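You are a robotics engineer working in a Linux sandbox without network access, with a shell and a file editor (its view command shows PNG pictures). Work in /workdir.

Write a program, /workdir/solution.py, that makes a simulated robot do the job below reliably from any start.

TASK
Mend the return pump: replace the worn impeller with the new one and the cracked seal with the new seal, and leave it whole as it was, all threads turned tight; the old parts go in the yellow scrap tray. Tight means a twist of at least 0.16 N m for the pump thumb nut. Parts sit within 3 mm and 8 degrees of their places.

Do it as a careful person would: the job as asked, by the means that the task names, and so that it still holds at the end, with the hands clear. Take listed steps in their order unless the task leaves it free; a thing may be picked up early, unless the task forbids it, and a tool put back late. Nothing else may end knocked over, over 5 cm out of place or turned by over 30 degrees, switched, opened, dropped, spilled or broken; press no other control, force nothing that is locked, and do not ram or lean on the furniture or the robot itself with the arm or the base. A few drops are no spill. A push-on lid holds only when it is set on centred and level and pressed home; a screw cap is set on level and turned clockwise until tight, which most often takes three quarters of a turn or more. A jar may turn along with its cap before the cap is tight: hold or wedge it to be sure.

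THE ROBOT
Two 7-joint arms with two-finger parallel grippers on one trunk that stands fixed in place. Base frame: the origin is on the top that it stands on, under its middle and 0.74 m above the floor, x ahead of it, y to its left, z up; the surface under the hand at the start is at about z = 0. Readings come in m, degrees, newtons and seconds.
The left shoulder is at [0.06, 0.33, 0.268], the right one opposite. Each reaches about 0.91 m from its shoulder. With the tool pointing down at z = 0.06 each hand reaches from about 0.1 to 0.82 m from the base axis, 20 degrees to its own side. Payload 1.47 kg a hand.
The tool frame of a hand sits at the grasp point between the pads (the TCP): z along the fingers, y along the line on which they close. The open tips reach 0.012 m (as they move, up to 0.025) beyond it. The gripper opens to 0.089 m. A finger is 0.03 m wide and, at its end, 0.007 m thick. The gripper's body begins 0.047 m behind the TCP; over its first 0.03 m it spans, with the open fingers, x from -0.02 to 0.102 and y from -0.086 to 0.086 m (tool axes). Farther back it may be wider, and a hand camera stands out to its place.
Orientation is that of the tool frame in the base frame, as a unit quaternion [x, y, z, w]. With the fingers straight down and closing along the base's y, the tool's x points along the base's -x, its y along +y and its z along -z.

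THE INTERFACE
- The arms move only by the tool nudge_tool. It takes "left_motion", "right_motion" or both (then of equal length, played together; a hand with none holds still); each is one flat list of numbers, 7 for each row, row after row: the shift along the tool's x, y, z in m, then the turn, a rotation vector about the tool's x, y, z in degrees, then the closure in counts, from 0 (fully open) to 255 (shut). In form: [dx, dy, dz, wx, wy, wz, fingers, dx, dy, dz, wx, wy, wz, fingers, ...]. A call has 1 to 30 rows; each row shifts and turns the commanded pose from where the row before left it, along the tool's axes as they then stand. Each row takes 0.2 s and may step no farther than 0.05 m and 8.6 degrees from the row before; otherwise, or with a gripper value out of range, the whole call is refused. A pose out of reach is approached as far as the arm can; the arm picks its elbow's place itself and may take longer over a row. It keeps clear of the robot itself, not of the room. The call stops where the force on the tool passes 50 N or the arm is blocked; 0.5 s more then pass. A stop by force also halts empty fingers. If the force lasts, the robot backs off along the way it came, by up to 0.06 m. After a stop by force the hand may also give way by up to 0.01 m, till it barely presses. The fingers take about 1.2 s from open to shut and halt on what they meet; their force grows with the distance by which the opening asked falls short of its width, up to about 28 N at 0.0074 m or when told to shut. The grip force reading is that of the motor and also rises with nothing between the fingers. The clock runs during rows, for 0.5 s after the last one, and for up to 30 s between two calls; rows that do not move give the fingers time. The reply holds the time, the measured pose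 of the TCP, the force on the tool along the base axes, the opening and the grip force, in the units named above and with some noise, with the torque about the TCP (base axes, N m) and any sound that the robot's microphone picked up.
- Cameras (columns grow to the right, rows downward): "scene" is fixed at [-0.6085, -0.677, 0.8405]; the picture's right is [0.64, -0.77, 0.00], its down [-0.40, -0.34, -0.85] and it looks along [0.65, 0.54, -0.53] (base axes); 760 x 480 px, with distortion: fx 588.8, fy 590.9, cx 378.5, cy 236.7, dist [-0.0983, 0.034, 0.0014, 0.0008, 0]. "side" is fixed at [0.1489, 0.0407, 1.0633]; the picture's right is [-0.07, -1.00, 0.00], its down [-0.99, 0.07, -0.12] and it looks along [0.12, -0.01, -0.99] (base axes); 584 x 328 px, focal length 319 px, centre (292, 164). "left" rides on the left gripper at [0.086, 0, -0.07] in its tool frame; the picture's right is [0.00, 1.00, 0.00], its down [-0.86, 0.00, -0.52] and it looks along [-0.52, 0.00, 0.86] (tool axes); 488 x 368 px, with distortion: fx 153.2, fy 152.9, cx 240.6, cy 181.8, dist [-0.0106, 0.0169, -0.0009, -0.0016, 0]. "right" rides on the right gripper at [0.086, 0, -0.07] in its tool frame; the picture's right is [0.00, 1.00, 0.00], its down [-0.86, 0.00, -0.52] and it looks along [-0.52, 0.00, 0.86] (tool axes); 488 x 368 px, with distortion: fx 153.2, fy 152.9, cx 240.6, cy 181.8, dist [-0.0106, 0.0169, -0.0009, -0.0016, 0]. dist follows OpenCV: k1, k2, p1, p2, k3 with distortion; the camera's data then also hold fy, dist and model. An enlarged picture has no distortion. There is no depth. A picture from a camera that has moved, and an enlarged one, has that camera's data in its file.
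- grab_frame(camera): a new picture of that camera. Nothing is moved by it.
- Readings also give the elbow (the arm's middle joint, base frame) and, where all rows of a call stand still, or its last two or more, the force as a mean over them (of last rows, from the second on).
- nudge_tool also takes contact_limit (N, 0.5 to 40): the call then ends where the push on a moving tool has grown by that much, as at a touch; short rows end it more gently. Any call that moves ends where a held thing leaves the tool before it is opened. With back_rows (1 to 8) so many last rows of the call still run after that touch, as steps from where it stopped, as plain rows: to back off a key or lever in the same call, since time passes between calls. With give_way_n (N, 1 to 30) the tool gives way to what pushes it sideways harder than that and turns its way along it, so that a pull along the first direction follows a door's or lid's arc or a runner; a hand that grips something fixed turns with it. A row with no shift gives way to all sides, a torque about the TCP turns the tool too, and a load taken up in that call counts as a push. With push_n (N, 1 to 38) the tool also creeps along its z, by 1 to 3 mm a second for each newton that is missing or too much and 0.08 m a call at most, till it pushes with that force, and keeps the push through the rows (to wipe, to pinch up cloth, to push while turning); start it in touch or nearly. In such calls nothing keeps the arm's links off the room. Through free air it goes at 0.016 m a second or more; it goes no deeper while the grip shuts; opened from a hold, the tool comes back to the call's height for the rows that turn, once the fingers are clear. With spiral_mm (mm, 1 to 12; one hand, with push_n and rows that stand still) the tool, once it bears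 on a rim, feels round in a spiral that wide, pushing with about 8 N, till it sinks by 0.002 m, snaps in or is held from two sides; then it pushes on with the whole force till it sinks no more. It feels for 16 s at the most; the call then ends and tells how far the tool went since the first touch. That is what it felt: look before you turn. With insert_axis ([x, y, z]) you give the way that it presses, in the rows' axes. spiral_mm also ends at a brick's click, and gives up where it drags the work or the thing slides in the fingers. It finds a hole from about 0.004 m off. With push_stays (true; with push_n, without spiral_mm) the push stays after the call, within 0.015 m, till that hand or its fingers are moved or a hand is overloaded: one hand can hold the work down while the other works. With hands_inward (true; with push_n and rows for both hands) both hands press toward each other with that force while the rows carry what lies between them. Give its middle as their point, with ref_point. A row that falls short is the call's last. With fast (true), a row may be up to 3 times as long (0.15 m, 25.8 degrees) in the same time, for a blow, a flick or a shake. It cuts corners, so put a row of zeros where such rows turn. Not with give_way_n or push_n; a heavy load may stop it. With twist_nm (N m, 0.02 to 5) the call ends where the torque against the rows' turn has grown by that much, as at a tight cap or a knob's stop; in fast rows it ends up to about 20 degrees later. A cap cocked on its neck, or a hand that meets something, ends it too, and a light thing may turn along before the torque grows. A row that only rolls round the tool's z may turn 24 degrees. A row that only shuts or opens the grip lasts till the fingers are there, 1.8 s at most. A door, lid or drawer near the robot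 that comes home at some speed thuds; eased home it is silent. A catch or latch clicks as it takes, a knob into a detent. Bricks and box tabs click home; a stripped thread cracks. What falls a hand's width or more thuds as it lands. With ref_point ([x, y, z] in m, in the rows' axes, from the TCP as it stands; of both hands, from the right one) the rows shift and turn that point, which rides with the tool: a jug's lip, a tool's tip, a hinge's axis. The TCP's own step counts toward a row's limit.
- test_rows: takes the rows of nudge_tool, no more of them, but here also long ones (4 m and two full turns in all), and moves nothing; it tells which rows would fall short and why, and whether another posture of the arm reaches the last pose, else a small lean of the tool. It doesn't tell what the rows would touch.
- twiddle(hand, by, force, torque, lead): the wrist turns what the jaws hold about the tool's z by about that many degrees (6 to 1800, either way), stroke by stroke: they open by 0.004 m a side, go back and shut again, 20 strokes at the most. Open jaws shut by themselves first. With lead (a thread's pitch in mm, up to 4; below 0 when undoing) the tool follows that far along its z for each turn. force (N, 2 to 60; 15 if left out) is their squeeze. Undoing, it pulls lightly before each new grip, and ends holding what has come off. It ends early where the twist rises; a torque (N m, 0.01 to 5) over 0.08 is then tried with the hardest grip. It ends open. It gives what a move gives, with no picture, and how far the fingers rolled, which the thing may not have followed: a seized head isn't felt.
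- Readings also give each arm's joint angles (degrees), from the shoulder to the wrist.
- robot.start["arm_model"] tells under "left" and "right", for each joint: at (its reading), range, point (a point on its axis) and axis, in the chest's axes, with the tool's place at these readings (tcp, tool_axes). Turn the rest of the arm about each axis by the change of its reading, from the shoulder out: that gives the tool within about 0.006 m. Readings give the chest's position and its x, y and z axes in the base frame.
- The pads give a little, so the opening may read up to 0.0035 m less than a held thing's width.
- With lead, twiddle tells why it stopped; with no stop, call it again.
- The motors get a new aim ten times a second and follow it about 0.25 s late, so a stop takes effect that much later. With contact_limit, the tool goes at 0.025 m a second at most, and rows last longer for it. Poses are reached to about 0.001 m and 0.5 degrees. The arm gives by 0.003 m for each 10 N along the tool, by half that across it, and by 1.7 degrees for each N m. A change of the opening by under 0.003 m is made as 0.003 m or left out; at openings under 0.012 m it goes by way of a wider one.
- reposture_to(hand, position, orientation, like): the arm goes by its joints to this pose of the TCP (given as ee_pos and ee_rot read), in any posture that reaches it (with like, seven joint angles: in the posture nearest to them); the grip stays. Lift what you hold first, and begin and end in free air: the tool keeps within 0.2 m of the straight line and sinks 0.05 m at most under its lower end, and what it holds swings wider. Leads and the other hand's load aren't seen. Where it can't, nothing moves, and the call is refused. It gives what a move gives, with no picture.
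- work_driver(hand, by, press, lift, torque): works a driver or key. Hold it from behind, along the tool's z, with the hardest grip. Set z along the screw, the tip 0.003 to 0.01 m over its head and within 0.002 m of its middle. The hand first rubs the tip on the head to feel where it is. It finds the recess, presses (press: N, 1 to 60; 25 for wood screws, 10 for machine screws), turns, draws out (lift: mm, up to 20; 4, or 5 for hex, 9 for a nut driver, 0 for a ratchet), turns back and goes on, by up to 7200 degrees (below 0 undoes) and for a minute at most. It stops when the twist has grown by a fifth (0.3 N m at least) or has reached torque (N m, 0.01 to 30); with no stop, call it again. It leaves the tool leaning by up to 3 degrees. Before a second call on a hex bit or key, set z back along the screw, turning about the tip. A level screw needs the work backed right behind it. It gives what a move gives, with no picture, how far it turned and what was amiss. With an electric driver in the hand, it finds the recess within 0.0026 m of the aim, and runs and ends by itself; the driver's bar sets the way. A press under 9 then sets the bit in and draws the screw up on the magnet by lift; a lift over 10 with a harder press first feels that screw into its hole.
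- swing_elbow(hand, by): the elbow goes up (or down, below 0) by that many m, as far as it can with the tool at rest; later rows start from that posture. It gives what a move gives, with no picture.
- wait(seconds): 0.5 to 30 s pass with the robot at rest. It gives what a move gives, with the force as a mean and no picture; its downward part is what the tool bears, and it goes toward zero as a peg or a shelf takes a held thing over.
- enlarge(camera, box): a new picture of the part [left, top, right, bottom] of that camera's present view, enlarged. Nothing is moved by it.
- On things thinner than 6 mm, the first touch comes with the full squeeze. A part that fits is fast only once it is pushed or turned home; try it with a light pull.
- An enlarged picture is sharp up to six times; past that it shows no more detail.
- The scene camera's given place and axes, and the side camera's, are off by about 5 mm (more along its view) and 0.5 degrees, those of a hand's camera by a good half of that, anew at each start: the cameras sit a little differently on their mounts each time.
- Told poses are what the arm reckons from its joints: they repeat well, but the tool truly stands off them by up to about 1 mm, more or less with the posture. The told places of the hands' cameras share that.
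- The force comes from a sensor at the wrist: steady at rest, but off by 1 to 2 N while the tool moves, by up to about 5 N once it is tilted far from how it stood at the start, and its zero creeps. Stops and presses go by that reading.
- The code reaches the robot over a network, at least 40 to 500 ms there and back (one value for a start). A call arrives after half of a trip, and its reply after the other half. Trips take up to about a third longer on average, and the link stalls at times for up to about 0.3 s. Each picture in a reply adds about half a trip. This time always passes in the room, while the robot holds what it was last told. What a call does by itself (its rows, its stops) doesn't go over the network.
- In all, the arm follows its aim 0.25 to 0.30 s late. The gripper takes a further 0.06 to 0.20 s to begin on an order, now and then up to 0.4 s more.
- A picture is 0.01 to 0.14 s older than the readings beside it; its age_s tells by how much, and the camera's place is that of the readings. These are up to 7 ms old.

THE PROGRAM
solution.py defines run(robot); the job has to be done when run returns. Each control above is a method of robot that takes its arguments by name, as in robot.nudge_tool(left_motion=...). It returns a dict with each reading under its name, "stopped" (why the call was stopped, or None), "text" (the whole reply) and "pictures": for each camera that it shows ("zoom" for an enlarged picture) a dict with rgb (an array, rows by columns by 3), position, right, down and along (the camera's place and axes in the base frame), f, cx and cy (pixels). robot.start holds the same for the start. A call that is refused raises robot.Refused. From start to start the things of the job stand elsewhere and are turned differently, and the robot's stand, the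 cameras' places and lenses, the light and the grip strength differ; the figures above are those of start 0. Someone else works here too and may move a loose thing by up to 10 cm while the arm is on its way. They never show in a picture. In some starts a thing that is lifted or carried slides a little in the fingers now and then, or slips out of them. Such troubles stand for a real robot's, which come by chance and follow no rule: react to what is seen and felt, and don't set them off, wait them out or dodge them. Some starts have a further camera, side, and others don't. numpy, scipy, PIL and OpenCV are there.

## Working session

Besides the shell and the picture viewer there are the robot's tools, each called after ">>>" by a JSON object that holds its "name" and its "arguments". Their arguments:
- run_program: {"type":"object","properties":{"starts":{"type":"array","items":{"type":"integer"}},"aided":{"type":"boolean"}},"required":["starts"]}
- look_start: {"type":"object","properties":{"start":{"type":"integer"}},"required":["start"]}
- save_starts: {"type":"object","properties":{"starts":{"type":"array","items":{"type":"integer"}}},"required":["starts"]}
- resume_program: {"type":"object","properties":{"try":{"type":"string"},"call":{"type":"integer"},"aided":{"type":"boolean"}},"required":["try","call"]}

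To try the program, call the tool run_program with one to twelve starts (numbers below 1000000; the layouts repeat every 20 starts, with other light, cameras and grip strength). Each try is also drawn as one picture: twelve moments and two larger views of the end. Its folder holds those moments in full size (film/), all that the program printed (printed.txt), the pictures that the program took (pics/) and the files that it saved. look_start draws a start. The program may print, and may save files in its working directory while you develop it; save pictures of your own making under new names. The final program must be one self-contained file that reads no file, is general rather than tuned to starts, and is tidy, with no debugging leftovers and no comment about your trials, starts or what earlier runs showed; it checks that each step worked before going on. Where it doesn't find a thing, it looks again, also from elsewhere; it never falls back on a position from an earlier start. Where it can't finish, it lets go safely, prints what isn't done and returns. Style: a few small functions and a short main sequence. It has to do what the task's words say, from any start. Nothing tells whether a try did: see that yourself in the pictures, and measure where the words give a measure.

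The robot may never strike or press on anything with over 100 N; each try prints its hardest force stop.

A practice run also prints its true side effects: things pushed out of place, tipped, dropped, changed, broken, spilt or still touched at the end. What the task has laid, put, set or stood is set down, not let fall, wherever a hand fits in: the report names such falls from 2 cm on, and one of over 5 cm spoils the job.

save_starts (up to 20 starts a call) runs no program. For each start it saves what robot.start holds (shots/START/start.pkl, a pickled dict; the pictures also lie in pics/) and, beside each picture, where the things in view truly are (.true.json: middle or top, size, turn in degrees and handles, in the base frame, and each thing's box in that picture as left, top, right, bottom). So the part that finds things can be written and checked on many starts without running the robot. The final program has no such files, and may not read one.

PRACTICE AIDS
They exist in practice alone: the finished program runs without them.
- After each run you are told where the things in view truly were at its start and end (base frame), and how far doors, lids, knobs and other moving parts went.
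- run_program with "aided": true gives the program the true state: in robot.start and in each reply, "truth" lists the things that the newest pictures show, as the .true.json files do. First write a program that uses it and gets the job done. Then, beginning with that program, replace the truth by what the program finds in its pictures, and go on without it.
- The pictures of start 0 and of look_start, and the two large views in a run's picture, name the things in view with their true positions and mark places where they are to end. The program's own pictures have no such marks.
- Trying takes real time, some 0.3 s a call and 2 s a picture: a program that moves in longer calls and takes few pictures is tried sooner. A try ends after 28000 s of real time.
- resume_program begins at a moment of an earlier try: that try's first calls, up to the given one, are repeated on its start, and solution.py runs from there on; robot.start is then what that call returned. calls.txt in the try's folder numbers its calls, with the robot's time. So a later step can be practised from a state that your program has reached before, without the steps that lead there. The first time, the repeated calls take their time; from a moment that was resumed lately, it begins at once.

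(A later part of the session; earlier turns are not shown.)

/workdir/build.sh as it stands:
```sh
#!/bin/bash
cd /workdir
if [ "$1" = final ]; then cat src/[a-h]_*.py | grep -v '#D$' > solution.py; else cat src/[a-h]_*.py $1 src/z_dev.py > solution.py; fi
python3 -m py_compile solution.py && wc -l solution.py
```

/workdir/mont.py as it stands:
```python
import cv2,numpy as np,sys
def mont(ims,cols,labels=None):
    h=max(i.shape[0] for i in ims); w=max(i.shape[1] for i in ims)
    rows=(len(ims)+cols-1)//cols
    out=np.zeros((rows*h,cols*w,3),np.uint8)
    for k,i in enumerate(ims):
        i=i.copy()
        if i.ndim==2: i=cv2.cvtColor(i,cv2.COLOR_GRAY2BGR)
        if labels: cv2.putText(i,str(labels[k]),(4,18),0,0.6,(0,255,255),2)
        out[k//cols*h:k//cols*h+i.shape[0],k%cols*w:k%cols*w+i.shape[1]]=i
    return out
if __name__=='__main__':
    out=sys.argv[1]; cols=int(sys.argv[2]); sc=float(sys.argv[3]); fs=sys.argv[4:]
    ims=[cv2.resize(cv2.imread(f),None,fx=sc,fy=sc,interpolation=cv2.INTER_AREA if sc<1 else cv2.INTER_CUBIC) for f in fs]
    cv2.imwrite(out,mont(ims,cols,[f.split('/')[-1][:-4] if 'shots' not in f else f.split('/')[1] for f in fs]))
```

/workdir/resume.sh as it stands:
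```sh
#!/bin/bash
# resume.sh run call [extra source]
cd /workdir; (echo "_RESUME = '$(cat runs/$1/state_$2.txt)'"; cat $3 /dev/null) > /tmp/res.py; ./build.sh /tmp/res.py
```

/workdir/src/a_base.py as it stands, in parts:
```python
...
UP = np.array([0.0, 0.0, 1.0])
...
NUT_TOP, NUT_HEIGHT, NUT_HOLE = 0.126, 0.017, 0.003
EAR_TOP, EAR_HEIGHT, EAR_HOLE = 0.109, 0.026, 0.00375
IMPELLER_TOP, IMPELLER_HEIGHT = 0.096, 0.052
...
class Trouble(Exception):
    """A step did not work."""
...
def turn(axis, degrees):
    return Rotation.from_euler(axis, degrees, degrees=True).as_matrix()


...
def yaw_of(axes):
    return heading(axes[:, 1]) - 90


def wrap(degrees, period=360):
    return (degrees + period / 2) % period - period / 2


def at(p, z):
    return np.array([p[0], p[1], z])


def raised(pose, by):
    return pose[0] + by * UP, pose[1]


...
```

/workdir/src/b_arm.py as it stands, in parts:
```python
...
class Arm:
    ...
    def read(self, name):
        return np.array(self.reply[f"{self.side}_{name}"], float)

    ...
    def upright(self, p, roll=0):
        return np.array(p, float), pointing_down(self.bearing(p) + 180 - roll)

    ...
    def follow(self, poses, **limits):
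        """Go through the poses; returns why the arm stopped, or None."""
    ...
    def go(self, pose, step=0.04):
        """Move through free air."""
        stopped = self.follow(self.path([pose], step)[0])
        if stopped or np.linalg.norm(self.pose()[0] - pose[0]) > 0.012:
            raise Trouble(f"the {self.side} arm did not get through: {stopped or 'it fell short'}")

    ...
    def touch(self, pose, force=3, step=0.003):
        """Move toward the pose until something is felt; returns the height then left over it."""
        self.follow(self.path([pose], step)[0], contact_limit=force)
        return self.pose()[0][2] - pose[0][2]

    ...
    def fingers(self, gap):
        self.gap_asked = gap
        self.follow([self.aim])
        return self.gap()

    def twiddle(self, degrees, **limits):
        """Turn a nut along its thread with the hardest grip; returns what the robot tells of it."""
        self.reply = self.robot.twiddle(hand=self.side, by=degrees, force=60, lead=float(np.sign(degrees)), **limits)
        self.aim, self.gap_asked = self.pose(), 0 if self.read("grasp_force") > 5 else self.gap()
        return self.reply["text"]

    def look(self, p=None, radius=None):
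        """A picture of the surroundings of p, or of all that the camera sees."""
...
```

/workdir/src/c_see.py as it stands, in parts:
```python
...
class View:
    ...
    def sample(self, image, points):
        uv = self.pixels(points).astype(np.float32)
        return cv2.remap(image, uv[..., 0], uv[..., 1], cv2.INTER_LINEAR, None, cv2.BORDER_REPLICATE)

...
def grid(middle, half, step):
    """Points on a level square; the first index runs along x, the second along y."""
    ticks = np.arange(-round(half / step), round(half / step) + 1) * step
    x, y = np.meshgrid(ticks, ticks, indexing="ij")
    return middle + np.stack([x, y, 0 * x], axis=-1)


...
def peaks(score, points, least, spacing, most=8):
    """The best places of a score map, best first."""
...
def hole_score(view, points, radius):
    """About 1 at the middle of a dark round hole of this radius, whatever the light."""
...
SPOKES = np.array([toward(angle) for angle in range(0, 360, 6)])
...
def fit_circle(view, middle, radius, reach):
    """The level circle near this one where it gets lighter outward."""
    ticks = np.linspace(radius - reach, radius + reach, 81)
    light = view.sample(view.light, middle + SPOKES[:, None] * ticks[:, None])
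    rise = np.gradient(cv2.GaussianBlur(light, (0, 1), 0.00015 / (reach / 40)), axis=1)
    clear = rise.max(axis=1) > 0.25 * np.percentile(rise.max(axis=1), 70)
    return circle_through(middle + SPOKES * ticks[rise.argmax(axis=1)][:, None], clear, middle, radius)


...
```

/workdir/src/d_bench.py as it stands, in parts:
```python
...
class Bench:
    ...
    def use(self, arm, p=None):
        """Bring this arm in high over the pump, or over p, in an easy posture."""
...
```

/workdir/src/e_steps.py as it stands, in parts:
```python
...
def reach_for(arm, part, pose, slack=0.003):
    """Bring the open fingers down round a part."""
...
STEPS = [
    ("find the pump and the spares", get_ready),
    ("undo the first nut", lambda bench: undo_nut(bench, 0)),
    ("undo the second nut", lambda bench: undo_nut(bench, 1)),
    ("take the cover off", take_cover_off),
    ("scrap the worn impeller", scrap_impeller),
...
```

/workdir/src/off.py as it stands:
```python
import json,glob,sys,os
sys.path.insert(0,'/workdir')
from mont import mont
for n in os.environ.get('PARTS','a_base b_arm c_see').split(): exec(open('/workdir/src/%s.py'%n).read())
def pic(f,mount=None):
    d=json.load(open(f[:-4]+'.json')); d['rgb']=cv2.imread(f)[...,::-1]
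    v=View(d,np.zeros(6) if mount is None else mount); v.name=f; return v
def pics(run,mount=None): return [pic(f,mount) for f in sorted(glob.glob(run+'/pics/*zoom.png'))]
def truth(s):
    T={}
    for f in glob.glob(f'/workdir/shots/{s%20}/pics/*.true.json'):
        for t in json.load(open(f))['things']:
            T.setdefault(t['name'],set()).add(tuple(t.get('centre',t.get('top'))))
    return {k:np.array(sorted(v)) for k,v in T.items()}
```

```bash
cd /workdir; cat > lg <<'E'
#!/bin/bash
# lg run : tail before the exception
f=/workdir/runs/$1/log.txt; n=$(grep -n "^# EXC" $f | head -1 | cut -d: -f1); [ -z "$n" ] && n=$(wc -l < $f)
head -$n $f | tail -${2:-12} | sed 's/the force on the tool changed by as much as was asked/TOUCH/; s/; the commanded pose is now the measured one//; s/stopped in row//; s/(right hand)//; s/(left hand)//' | cut -c1-${3:-240}
E
chmod +x lg; grep "^#" runs/027_start0/log.txt | cut -c1-200 | grep -v STEP; for s in 3 12; do echo == $s; ./lg 027_start$s 9 300; done; echo; ./lg 027_start15 14; grep wall runs/027*/log.txt
```

```text
# found [array([ 0.274, -0.356,  0.02 ]), array([ 0.27 , -0.056,  0.04 ]), array([0.19 , 0.196, 0.015])] [[ 0.20817597  0.02235402  0.126     ]
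# calibrated left 5 [  0.2  -2.1  -0.1   4.5   1.4   0.8 209.2  18.3 209.3 -77.7] 1.2597579319967993
# calibrated right 5 [ -0.8   0.    2.9  -1.1  -1.4  -1.  210.5  17.8 210.6 -78.2] 1.1832595918476185
# plan thumb nut right 0.57 tests 2 [(array([0.208, 0.022, 0.14 ]), -23, 0, 0.46), (array([ 0.358, -0.008,  0.031]), 17, 0, 0.05)]
# sight thumb nut [ 0.3585 -0.0081  0.017 ] None
# plan thumb nut left 0.59 tests 2 [(array([ 0.211, -0.078,  0.14 ]), 20, 0, 0.61), (array([0.334, 0.064, 0.031]), 16, 0, 0.05)]
# sight thumb nut [0.3328 0.064  0.017 ] None
# plan cover left 2.91 tests 2 [(array([ 0.209, -0.03 ,  0.142]), -68, 0, 2.8), (array([ 0.346, -0.152,  0.059]), 1, 0, 0.0)]
# sight cover [ 0.3466 -0.1537  0.0262] -149.81242708739316
# tray (array([0.18910629, 0.19328024, 0.03      ]), -53.88066101074219)
# plan worn impeller right 1.12 tests 2 [(array([ 0.211, -0.03 ,  0.108]), 3, 0, 0.95), (array([0.166, 0.226, 0.068]), 39, 0, 0.13)]
# tray (array([0.18895766, 0.19317215, 0.03      ]), -53.97262954711914)
# plan cracked seal right 1.9 tests 2 [(array([ 0.19 , -0.018,  0.104]), 13, 7, 1.19), (array([0.197, 0.175, 0.033]), 42, 9, 0.38)]
# plan new seal left 1.71 tests 2 [(array([ 0.28 , -0.333,  0.044]), -55, 7, 0.0), (array([ 0.235, -0.03 ,  0.104]), 30, 7, 1.19)]
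# sight new seal [ 0.2719 -0.3542  0.0202] None
# sight new seal [ 0.2721 -0.3543  0.0202] None
# held new seal [-0.6  0.5 -0.6]
# seal touch 0.001486346208966944
# seal press -0.0011000000000000107
# sight new seal [ 0.2088 -0.0289  0.0791] None
# plan new impeller left 1.25 tests 2 [(array([ 0.27 , -0.056,  0.064]), -46, 0, 0.28), (array([ 0.209, -0.03 ,  0.108]), 23, 0, 0.95)]
# star [ 0.26874424 -0.05355927  0.052     ] 0.3113398551940918
# sight new impeller [ 0.2687 -0.0536  0.052 ] None
# star [ 0.26912716 -0.05383873  0.052     ] 0.3387136161327362
# sight new impeller [ 0.2691 -0.0538  0.052 ] None
# star [ 0.20756769 -0.03087738  0.14580002] 0.13796153664588928
# held new impeller None
# home new impeller -0.0001
# star [ 0.20870522 -0.03016715  0.096     ] 0.25069618225097656
# sight new impeller [ 0.2087 -0.0302  0.096 ] None
# plan cover left 0.29 tests 2 [(array([ 0.347, -0.154,  0.059]), 0, 0, 0.0), (array([ 0.209, -0.03 ,  0.142]), -68, 0, 0.18)]
# sight cover [ 0.3464 -0.1535  0.0261] -149.86943020102726
# sight cover [ 0.3466 -0.1535  0.0259] -149.81870398676193
# held cover [ 0.5 -0.6  1.4]
# twist -0.2325715138332498
# home cover -0.0011
# plan thumb nut right 0.59 tests 2 [(array([ 0.358, -0.008,  0.031]), 17, 0, 0.05), (array([0.209, 0.018, 0.14 ]), -23, 0, 0.61)]
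# sight thumb nut [ 0.3586 -0.0076  0.017 ] None
# sight thumb nut [ 0.3588 -0.008   0.017 ] None
# held thumb nut [0.3 0.1 0. ]
# home thumb nut 0.0005
# sight thumb nut [0.2107 0.0178 0.126 ] None
# plan thumb nut left 0.59 tests 2 [(array([0.333, 0.064, 0.031]), 16, 0, 0.05), (array([ 0.211, -0.078,  0.14 ]), 20, 0, 0.61)]
# sight thumb nut [0.3328 0.0638 0.017 ] None
# sight thumb nut [0.3331 0.0637 0.017 ] None
# held thumb nut [-0.7 -1.6  0. ]
# home thumb nut 0.0033
# home after spiral thumb nut -0.0001
# sight thumb nut [ 0.2093 -0.0776  0.126 ] None
# wall 1291
== 3
109 nud r t 365.0 [0.2109, 0.118, 0.1396] F [-0.4, -0.4, 0.0] gap 0.0397 0.0 q [70, 7, 1, 124, 0, 49, -19] {'contact_limit': 4} 
110 twi r t 427.3 [0.2102, 0.1182, 0.1419] F [-0.1, -0.2, -0.2] gap 0.0358 0.1 q [40, 8, 33, 124, -6, 49, -155] {'by': -1800, 'force': 60, 'lead': -1.0} ['fingers rolled: -681.0', 'strokes: 6']
   T pump thumb nut [0.21, 0.118, 0.119] -129.0 0
111 twi r t 491.7 [0.2104, 0.118, 0.1433] F [-0.3, -0.3, -0.6] gap 0.0358 0.0 q [29, 9, 44, 124, -8, 50, -153] {'by': -1800, 'force': 60, 'lead': -1.0} ['fingers rolled: -720.0', 'strokes: 5']
   T pump thumb nut [0.21, 0.118, 0.121] -129.0 0
112 twi r t 556.7 [0.2102, 0.1182, 0.1449] F [-0.1, -0.5, -0.5] gap 0.0358 0.0 q [25, 10, 48, 123, -10, 52, -151] {'by': -1800, 'force': 60, 'lead': -1.0} ['fingers rolled: -720.0', 'strokes: 5']
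   T pump thumb nut [0.21, 0.118, 0.123] -130.0 0
   T pump thumb nut [0.37, 0.028, 0.009] -139.0 0
# EXC Traceback (most recent call last):
== 12
58 nud l t 69.7 [0.2099, -0.1282, 0.139] F [-0.3, 0.1, -0.2] gap 0.0404 0.0 q [68, 9, 4, 122, -1, 49, -18] {'contact_limit': 4} 
59 twi l t 132.0 [0.2097, -0.1285, 0.141] F [-0.5, 0.0, -0.5] gap 0.036 0.1 q [61, 8, 12, 122, -2, 49, 154] {'by': -1800, 'force': 60, 'lead': -1.0} ['fingers rolled: -711.0', 'strokes: 6']
   T pump thumb nut [0.21, -0.128, 0.12] -99.0 0
60 twi l t 197.8 [0.2099, -0.1275, 0.1426] F [-0.3, -0.4, -0.7] gap 0.036 0.0 q [53, 9, 19, 121, -4, 51, 156] {'by': -1800, 'force': 60, 'lead': -1.0} ['fingers rolled: -720.0', 'strokes: 5']
   T pump thumb nut [0.21, -0.128, 0.122] -99.0 0
61 twi l t 263.7 [0.2101, -0.1282, 0.1437] F [-0.4, 0.1, -0.4] gap 0.036 0.0 q [52, 9, 21, 121, -3, 51, 155] {'by': -1800, 'force': 60, 'lead': -1.0} ['fingers rolled: -720.0', 'strokes: 5']
   T pump thumb nut [0.21, -0.032, 0.118] -90.0 0
   T pump thumb nut [0.21, -0.128, 0.124] -99.0 0
# EXC Traceback (most recent call last):

   T pump thumb nut [0.21, 0.122, 0.12] 49.0 0
85 twi r t 447.9 [0.2098, 0.1223, 0.1443] F [0.6, 0.2, -0.1] gap 0.036 0.0 q [27, 10, 46, 122, -10, 51, -151] {'by': -1800, 'force': 60, 'lead': -1.0} ['fingers rolled: -720.0', 'strokes: 5']
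   T pump thumb nut [0.21, 0.122, 0.122] 49.0 0
86 twi r t 511.5 [0.2097, 0.1216, 0.1517] F [0.0, 0.4, -0.4] gap 0.0237 27.9 q [-2, 29, 81, 121, -35, 59, -172] {'by': -1800, 'force': 60, 'lead': -1.0} ['fingers rolled: -760.0', 'strokes: 5', 'stopped: it has come off its thread and is st
   T pump thumb nut [0.346, 0.112, 0.009] -150.0 0
   T pump thumb nut [0.21, 0.121, 0.129] 90.0 0
87 nud r t 513.0 [0.2098, 0.1215, 0.1643] F [0.6, 0.3, -0.4] gap 0.0237 28.0 q [-5, 35, 87, 120, -40, 64, -168]  
   T pump thumb nut [0.21, 0.121, 0.141] 90.0 0
88 nud r t 514.3 [0.2096, 0.121, 0.1992] F [0.1, 0.2, -0.4] gap 0.0237 28.0 q [-7, 38, 93, 116, -41, 71, -168]  
   T pump thumb nut [0.21, 0.121, 0.176] 90.0 0
89 nud r t 518.1 [0.2195, 0.0455, 0.1991] F [0.6, 0.5, -0.4] gap 0.0 19.2 q [-48, 21, 120, 132, -21, 61, -54]  ['heard: thud', ' 17 : the held thing left the tool']
   T pump thumb nut [0.346, 0.112, 0.009] -150.0 0
   T pump thumb nut [0.277, -0.069, 0.015] -98.0 137
# EXC Traceback (most recent call last):
runs/027_start0/log.txt:# wall 1291
runs/027_start10/log.txt:# wall 1139
runs/027_start12/log.txt:# wall 298
runs/027_start15/log.txt:# wall 583
runs/027_start2/log.txt:# wall 1335
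runs/027_start3/log.txt:# wall 594
runs/027_start6/log.txt:# wall 1285
runs/027_start8/log.txt:# wall 841
```

```bash
cd /workdir; for s in 6 8 10; do echo == $s; ./lg 027_start$s 9 260; done; python3 mont.py v/a.png 3 1 $(ls runs/027_start6/pics/*zoom.png | tail -1) $(ls runs/027_start8/pics/*zoom.png | tail -2) $(ls runs/027_start10/pics/*zoom.png | tail -3)
```

```text
== 6
   T pump thumb nut [0.21, -0.128, 0.118] -96.0 0
319 twi l t 1139.4 [0.2103, -0.0333, 0.1352] F [-0.7, 0.1, 0.6] gap 0.0364 0.1 q [35, -7, 32, 139, 5, 48, 21] {'by': 1800, 'force': 60, 'lead': 1.0, 'torque': 0.22} ['fingers rolled: 232.0', 'strokes: 4', 'stopped: the twist at the wrist rose to the torque ask
320 nud l t 1140.7 [0.2103, -0.0333, 0.1351] F [-0.5, 0.0, 0.4] gap 0.0404 0.1 q [35, -7, 32, 139, 5, 48, 21]  
321 nud l t 1141.9 [0.2107, -0.034, 0.1554] F [-0.6, 0.1, 0.2] gap 0.0404 0.1 q [35, -9, 32, 138, 6, 52, 20]  
322 nud l t 1143.2 [0.2105, -0.0339, 0.2004] F [-0.4, 0.1, 0.6] gap 0.0404 0.0 q [35, -14, 30, 134, 8, 60, 18]  
323 pic left
324 pic left
# sight thumb nut [ 0.2105 -0.1293  0.126 ] None
# EXC Traceback (most recent call last):
== 8
# plan cover left 0.34 tests 2 [(array([0.418, 0.389, 0.059]), -6, 0, 0.0), (array([ 0.159, -0.08 ,  0.142]), -76, 0, 0.18)]
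266 nud l t 760.8 [0.1605, -0.0789, 0.3401] F [0.2, 0.0, 0.3] gap 0.0445 0.0 q [74, -11, 2, 110, 0, 81, 0]  
267 nud l t 765.0 [0.416, 0.3873, 0.1974] F [0.1, 0.4, -0.1] gap 0.0445 0.0 q [31, -24, -37, 141, -16, 60, 20]  
268 pic left
# sight cover [0.4184 0.3887 0.0258] -74.65679613288346
269 nud l t 766.5 [0.419, 0.3885, 0.1096] F [0.1, 0.2, 0.3] gap 0.0445 0.0 q [33, -12, -42, 148, -12, 42, 15]  
270 pic left
271 pic left
# EXC Traceback (most recent call last):
== 10
   T pump cover [0.197, -0.031, 0.108] -90.0 0
   T pump thumb nut [0.21, 0.018, 0.118] 50.0 0
297 twi r t 1041.0 [0.2104, 0.0174, 0.1391] F [0.5, 0.1, -0.5] gap 0.0368 0.0 q [20, -14, 46, 143, 15, 48, 87] {'by': 1800, 'force': 60, 'lead': 1.0, 'torque': 0.22} ['fingers rolled: 133.0', 'strokes: 3', 'stopped: the twist at the wrist rose to the torque as
298 nud r t 1042.7 [0.2104, 0.0174, 0.139] F [0.4, 0.1, -0.3] gap 0.0396 0.0 q [20, -14, 46, 143, 15, 48, 87]  
299 nud r t 1044.2 [0.2108, 0.0176, 0.1594] F [0.4, -0.2, -0.6] gap 0.04 0.0 q [21, -17, 44, 142, 16, 52, 86]  
300 nud r t 1045.7 [0.21, 0.017, 0.2002] F [0.1, -0.2, -0.6] gap 0.0396 0.0 q [22, -22, 41, 138, 17, 60, 84]  
301 pic right
302 pic right
# EXC Traceback (most recent call last):
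```

View /workdir/v/a.png

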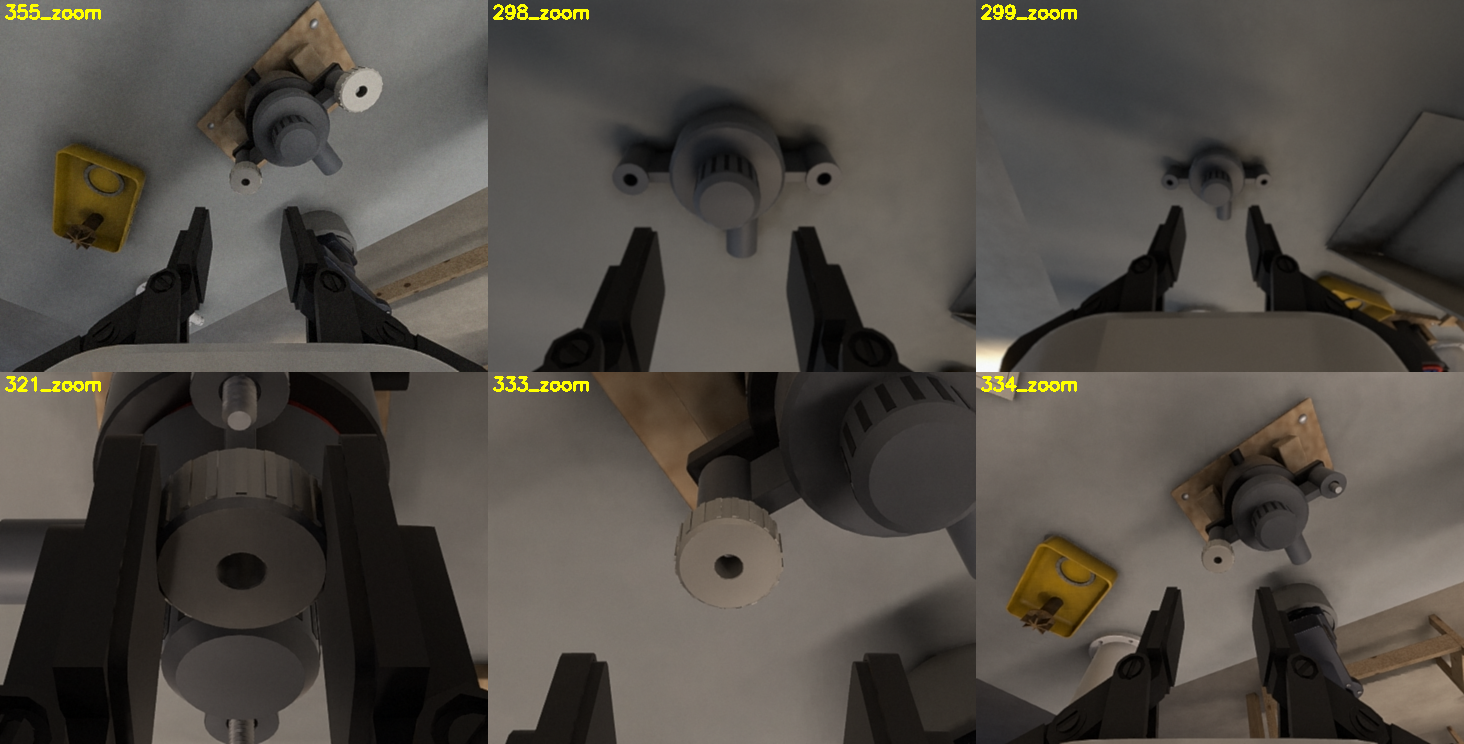

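```bash
cd /workdir; cat > /tmp/m.py <<'E'
exec(open('/workdir/src/off.py').read())
v=pic('/workdir/runs/027_start8/pics/298_zoom.png'); c=np.array([0.4184,0.3887,0.026])
P=grid(c,0.08,0.0004); sc=hole_score(v,P,EAR_HOLE)
for g in peaks(sc,P,0.2,0.01,4): print(g,sc[np.linalg.norm(P-g,axis=-1)<1e-5],fit_circle(v,g,EAR_HOLE,0.0012))
ims=[cv2.resize(np.clip(v.sample(v.rgb,grid(g,0.012,0.0001))*2,0,255).astype(np.uint8)[...,::-1],(360,360)) for g in peaks(sc,P,0.2,0.01,2)]
cv2.imwrite('v/a.png',mont(ims,2))
E
sed -i 's/^for n in os.environ/def note(*a): pass\nfor n in os.environ/' src/off.py; python3 /tmp/m.py; grep -h " twi " runs/027_start{0,6}/log.txt | sed 's/F \[[^]]*\]//; s/{[^}]*}//' | cut -c1-190;  grep -h "^# held\|^# home\|^# seal\|^# twist" runs/027_start{2,6,8,10}/log.txt | tr '\n' ';'
```

```text
[0.4344 0.3475 0.026 ] [0.95537394] (array([0.43439213, 0.34753592, 0.026     ]), np.float64(0.0029295500901201036), 1.0)
[0.4096 0.4379 0.026 ] [0.94791985] (array([0.40951733, 0.43797633, 0.026     ]), np.float64(0.0029908455930056635), 1.0)
[0.4276 0.4283 0.026 ] [0.6504331] (array([0.42787428, 0.42828036, 0.026     ]), np.float64(0.00314891800281459), 0.5666666666666667)
[0.4456 0.3707 0.026 ] [0.6182009] (array([0.44639329, 0.37037113, 0.026     ]), np.float64(0.003742981579087559), 0.5666666666666667)
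60 twi r t 143.1 [0.2102, 0.018, 0.1413]  gap 0.036 0.0 q [58, -10, 8, 143, 2, 47, -156]  ['fingers rolled: -851.0', 'strokes: 7']
61 twi r t 208.9 [0.2098, 0.018, 0.1433]  gap 0.036 0.1 q [53, -10, 13, 143, 3, 48, -157]  ['fingers rolled: -720.0', 'strokes: 5']
62 twi r t 271.6 [0.2096, 0.0182, 0.1512]  gap 0.0237 27.8 q [52, -12, 14, 143, 3, 49, -157]  ['fingers rolled: -720.0', 'strokes: 5', 'stopped: it has come off its thread and is still held'
84 twi l t 378.5 [0.2102, -0.077, 0.1414]  gap 0.036 0.0 q [45, 0, 25, 132, 0, 48, 150]  ['fingers rolled: -891.0', 'strokes: 7']
85 twi l t 443.7 [0.2099, -0.0767, 0.1436]  gap 0.036 0.0 q [38, -1, 32, 133, 0, 48, 150]  ['fingers rolled: -720.0', 'strokes: 5']
86 twi l t 507.5 [0.2103, -0.0784, 0.1501]  gap 0.0237 28.4 q [35, -1, 35, 131, 0, 50, 151]  ['fingers rolled: -720.0', 'strokes: 5', 'stopped: it has come off its thread and is still held']
288 twi r t 820.9 [0.2108, 0.0185, 0.1423]  gap 0.036 0.1 q [0, -24, 65, 142, 28, 52, 176]  ['fingers rolled: 940.0', 'strokes: 6']
289 twi r t 889.3 [0.21, 0.018, 0.1403]  gap 0.036 0.0 q [-2, -24, 67, 142, 28, 53, 175]  ['fingers rolled: 900.0', 'strokes: 6']
290 twi r t 930.0 [0.2104, 0.0178, 0.1389]  gap 0.036 0.1 q [15, -15, 51, 142, 15, 49, 115]  ['fingers rolled: 335.0', 'strokes: 4', 'stopped: the twist at the wrist rose to the torque asked
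319 twi l t 1041.3 [0.2106, -0.078, 0.1421]  gap 0.036 0.1 q [43, 0, 27, 132, 0, 48, -150]  ['fingers rolled: 1030.0', 'strokes: 7']
320 twi l t 1108.9 [0.2109, -0.0782, 0.1399]  gap 0.036 0.0 q [37, 0, 33, 132, 0, 48, -151]  ['fingers rolled: 900.0', 'strokes: 6']
321 twi l t 1147.3 [0.2099, -0.0774, 0.1392]  gap 0.0369 0.0 q [36, 0, 34, 132, 0, 47, 28]  ['fingers rolled: 231.0', 'strokes: 4', 'stopped: the twist at the wrist rose to the torque asked 
61 twi l t 147.9 [0.2103, -0.1283, 0.1411]  gap 0.036 0.1 q [58, 9, 15, 121, -3, 50, 154]  ['fingers rolled: -891.0', 'strokes: 7']
62 twi l t 215.2 [0.2101, -0.1295, 0.1424]  gap 0.036 0.1 q [53, 9, 20, 122, -4, 50, 155]  ['fingers rolled: -720.0', 'strokes: 5']
63 twi l t 278.5 [0.2101, -0.1294, 0.1487]  gap 0.0236 27.4 q [51, 8, 22, 121, -4, 51, 156]  ['fingers rolled: -720.0', 'strokes: 5', 'stopped: it has come off its thread and is still held']
84 twi l t 377.2 [0.2102, -0.0324, 0.142]  gap 0.036 0.1 q [31, -9, 36, 140, 8, 48, 151]  ['fingers rolled: -900.0', 'strokes: 6']
85 twi l t 443.3 [0.2097, -0.0336, 0.1472]  gap 0.036 0.0 q [-4, -23, 69, 139, 28, 53, 176]  ['fingers rolled: -760.0', 'strokes: 5']
86 twi l t 492.0 [0.2093, -0.0331, 0.1556]  gap 0.0236 28.1 q [-7, -29, 70, 138, 34, 57, 172]  ['fingers rolled: -540.0', 'strokes: 4', 'stopped: it has come off its thread and is still held
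285 twi l t 828.5 [0.2105, -0.1285, 0.1433]  gap 0.036 0.1 q [30, 11, 43, 122, -9, 50, -152]  ['fingers rolled: 1040.0', 'strokes: 7']
286 twi l t 896.4 [0.211, -0.1288, 0.1424]  gap 0.036 0.1 q [2, 28, 76, 120, -32, 56, -176]  ['fingers rolled: 940.0', 'strokes: 6']
287 twi l t 934.1 [0.2102, -0.1283, 0.1418]  gap 0.036 0.1 q [28, 11, 45, 123, -9, 48, -16]  ['fingers rolled: 172.0', 'strokes: 4', 'stopped: the twist at the wrist rose to the torque asked
317 twi l t 1033.8 [0.2102, -0.0328, 0.1418]  gap 0.036 0.1 q [54, -7, 13, 140, 3, 48, -155]  ['fingers rolled: 1030.0', 'strokes: 7']
318 twi l t 1101.9 [0.2105, -0.0332, 0.1371]  gap 0.0368 0.1 q [48, -7, 20, 140, 3, 48, -155]  ['fingers rolled: 900.0', 'strokes: 6']
319 twi l t 1139.4 [0.2103, -0.0333, 0.1352]  gap 0.0364 0.1 q [35, -7, 32, 139, 5, 48, 21]  ['fingers rolled: 232.0', 'strokes: 4', 'stopped: the twist at the wrist rose to the torque asked
# held new seal [ 1.2 -1.2  1.4];# seal touch 0.001386346208966941;# seal press -0.0011000000000000107;# held new impeller [-0.8  0.4  0. ];# home new impeller -0.0003;# held cover [ 0.1 -0.6 -1. ];# twist -0.3406786539741802;# home cover 0.001;# held thumb nut [ 0.3 -0.7  0. ];# home thumb nut 0.0003;# held thumb nut [0.4 0.2 0. ];# home thumb nut -0.0001;# held new seal [ 0.6 -0.2  0.8];# seal touch 0.0009863462089669435;# seal press -0.0015000000000000083;# held new impeller None;# home new impeller 0.0012;# held cover [-0.2  0.3 -0.7];# twist 0.363482648660181;# home cover 0.0008;# held thumb nut [0.2 0.  0. ];# home thumb nut 0.0004;# held thumb nut [ 0.4 -0.4  0. ];# home thumb nut 0.0003;# held new seal [ 0.4  1.1 -0. ];# seal touch 0.001486346208966944;# seal press -0.0008000000000000021;# held new impeller [-0.9  0.5  0. ];# home new impeller 0.0336;# home after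 spiral new impeller -0.0003;# held new seal [ 0.4 -0.7  0.6];# seal touch 0.0008863462089669406;# seal press -0.0011999999999999997;# held new impeller None;# home new impeller 0.0334;# home after spiral new impeller -0.0001;# held cover [ 0.2 -0.1 -1.5];# twist 0.015140237157822867;# home cover 0.0011;# held thumb nut [ 0.4 -1.2  0. ];# home thumb nut -0.0004;
```

View /workdir/v/a.png

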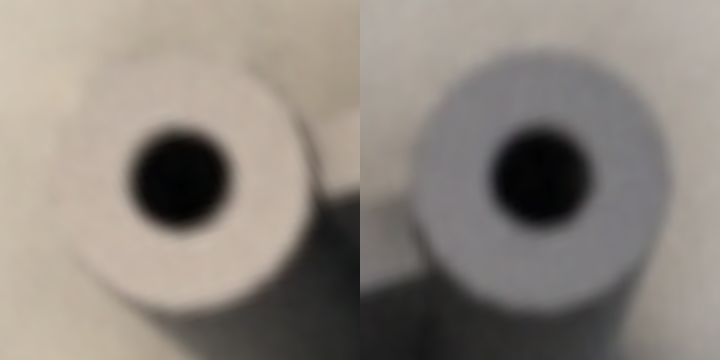

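```bash
cd /workdir; python3 - <<'E'
s=open('src/c_see.py').read()
s=s.replace('''    light = view.sample(view.light, middle + SPOKES[:, None] * ticks[:, None])
    rise''','''    light = np.exp(view.sample(view.light, middle + SPOKES[:, None] * ticks[:, None]))
    rise''')
open('src/c_see.py','w').write(s)
s=open('src/a_base.py').read()
s=s.replace("0.109, 0.026, 0.00375","0.109, 0.026, 0.0035")
open('src/a_base.py','w').write(s)
E
cat > src/t_tw.py <<'E'


def trial(bench):
    arm = bench.arms[0]; nut = bench.nuts[0]; bench.use(arm); robot = arm.robot
    p = at(arm.studs[0], 0.141)
    def roll_to(roll):
        pose = arm.upright(p, roll); r = arm.sign * arm.read('joint angles')[6]
        d = wrap(yaw_of(arm.aim[1]) - yaw_of(pose[1]) - (roll - r)) + roll - r
        n = int(np.ceil(abs(d) / 23))
        arm.follow([(arm.aim[0], arm.aim[1] @ turn('z', t * d)) for t in np.linspace(0, 1, n + 1)[1:]])
        arm.go(pose)
    arm.fingers(0.036)
    reach_for(arm, nut, arm.upright(p, 100))
    for i in range(14):
        if 'come off' in arm.twiddle(-200): break
        roll_to(100)
    arm.go(raised(arm.aim, 0.02))
    arm.look(arm.aim[0] - 0.014 * UP, 0.03)
    arm.go(raised(arm.upright(p, -100), 0.02))
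    p = at(p, 0.1425)
    arm.touch(arm.upright(p, -100))
    for i in range(14):
        if 'torque asked' in arm.twiddle(200, torque=0.22): break
        roll_to(-100)
    raise Trouble('end')
STEPS[1] = STEPS[1][0], trial
E
ls runs/027_start12/state*; ./resume.sh 027_start12 $(ls runs/027_start12/state* | sed 's/.*_\([0-9]*\).txt/\1/' | sort -n | head -1) src/t_tw.py
```

```text
runs/027_start12/state_48.txt
1152 solution.py
```

```bash
cd /workdir; ls; ls src; wc -l src/*.py; cat src/t_tw.py; cat resume.sh build.sh
```

```text
__pycache__
body.py
build.sh
geo.py
lg
lib0.py
mont.py
pics
resume.sh
runs
shots
solution.py
src
start0
summ.py
v
a_base.py
b_arm.py
c_see.py
d_bench.py
e_steps.py
off.py
t_collect.py
t_post.py
t_reach.py
t_seal.py
t_tw.py
z_dev.py
   89 src/a_base.py
  163 src/b_arm.py
  269 src/c_see.py
  156 src/d_bench.py
  379 src/e_steps.py
   15 src/off.py
   50 src/t_collect.py
   41 src/t_post.py
   33 src/t_reach.py
   21 src/t_seal.py
   26 src/t_tw.py
   69 src/z_dev.py
 1311 total


def trial(bench):
    arm = bench.arms[0]; nut = bench.nuts[0]; bench.use(arm); robot = arm.robot
    p = at(arm.studs[0], 0.141)
    def roll_to(roll):
        pose = arm.upright(p, roll); r = arm.sign * arm.read('joint angles')[6]
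        d = wrap(yaw_of(arm.aim[1]) - yaw_of(pose[1]) - (roll - r)) + roll - r
        n = int(np.ceil(abs(d) / 23))
        arm.follow([(arm.aim[0], arm.aim[1] @ turn('z', t * d)) for t in np.linspace(0, 1, n + 1)[1:]])
        arm.go(pose)
    arm.fingers(0.036)
    reach_for(arm, nut, arm.upright(p, 100))
    for i in range(14):
        if 'come off' in arm.twiddle(-200): break
        roll_to(100)
    arm.go(raised(arm.aim, 0.02))
    arm.look(arm.aim[0] - 0.014 * UP, 0.03)
    arm.go(raised(arm.upright(p, -100), 0.02))
    p = at(p, 0.1425)
    arm.touch(arm.upright(p, -100))
    for i in range(14):
        if 'torque asked' in arm.twiddle(200, torque=0.22): break
        roll_to(-100)
    raise Trouble('end')
STEPS[1] = STEPS[1][0], trial
#!/bin/bash
# resume.sh run call [extra source]
cd /workdir; (echo "_RESUME = '$(cat runs/$1/state_$2.txt)'"; cat $3 /dev/null) > /tmp/res.py; ./build.sh /tmp/res.py
#!/bin/bash
cd /workdir
if [ "$1" = final ]; then cat src/[a-h]_*.py | grep -v '#D$' > solution.py; else cat src/[a-h]_*.py $1 src/z_dev.py > solution.py; fi
python3 -m py_compile solution.py && wc -l solution.py
```

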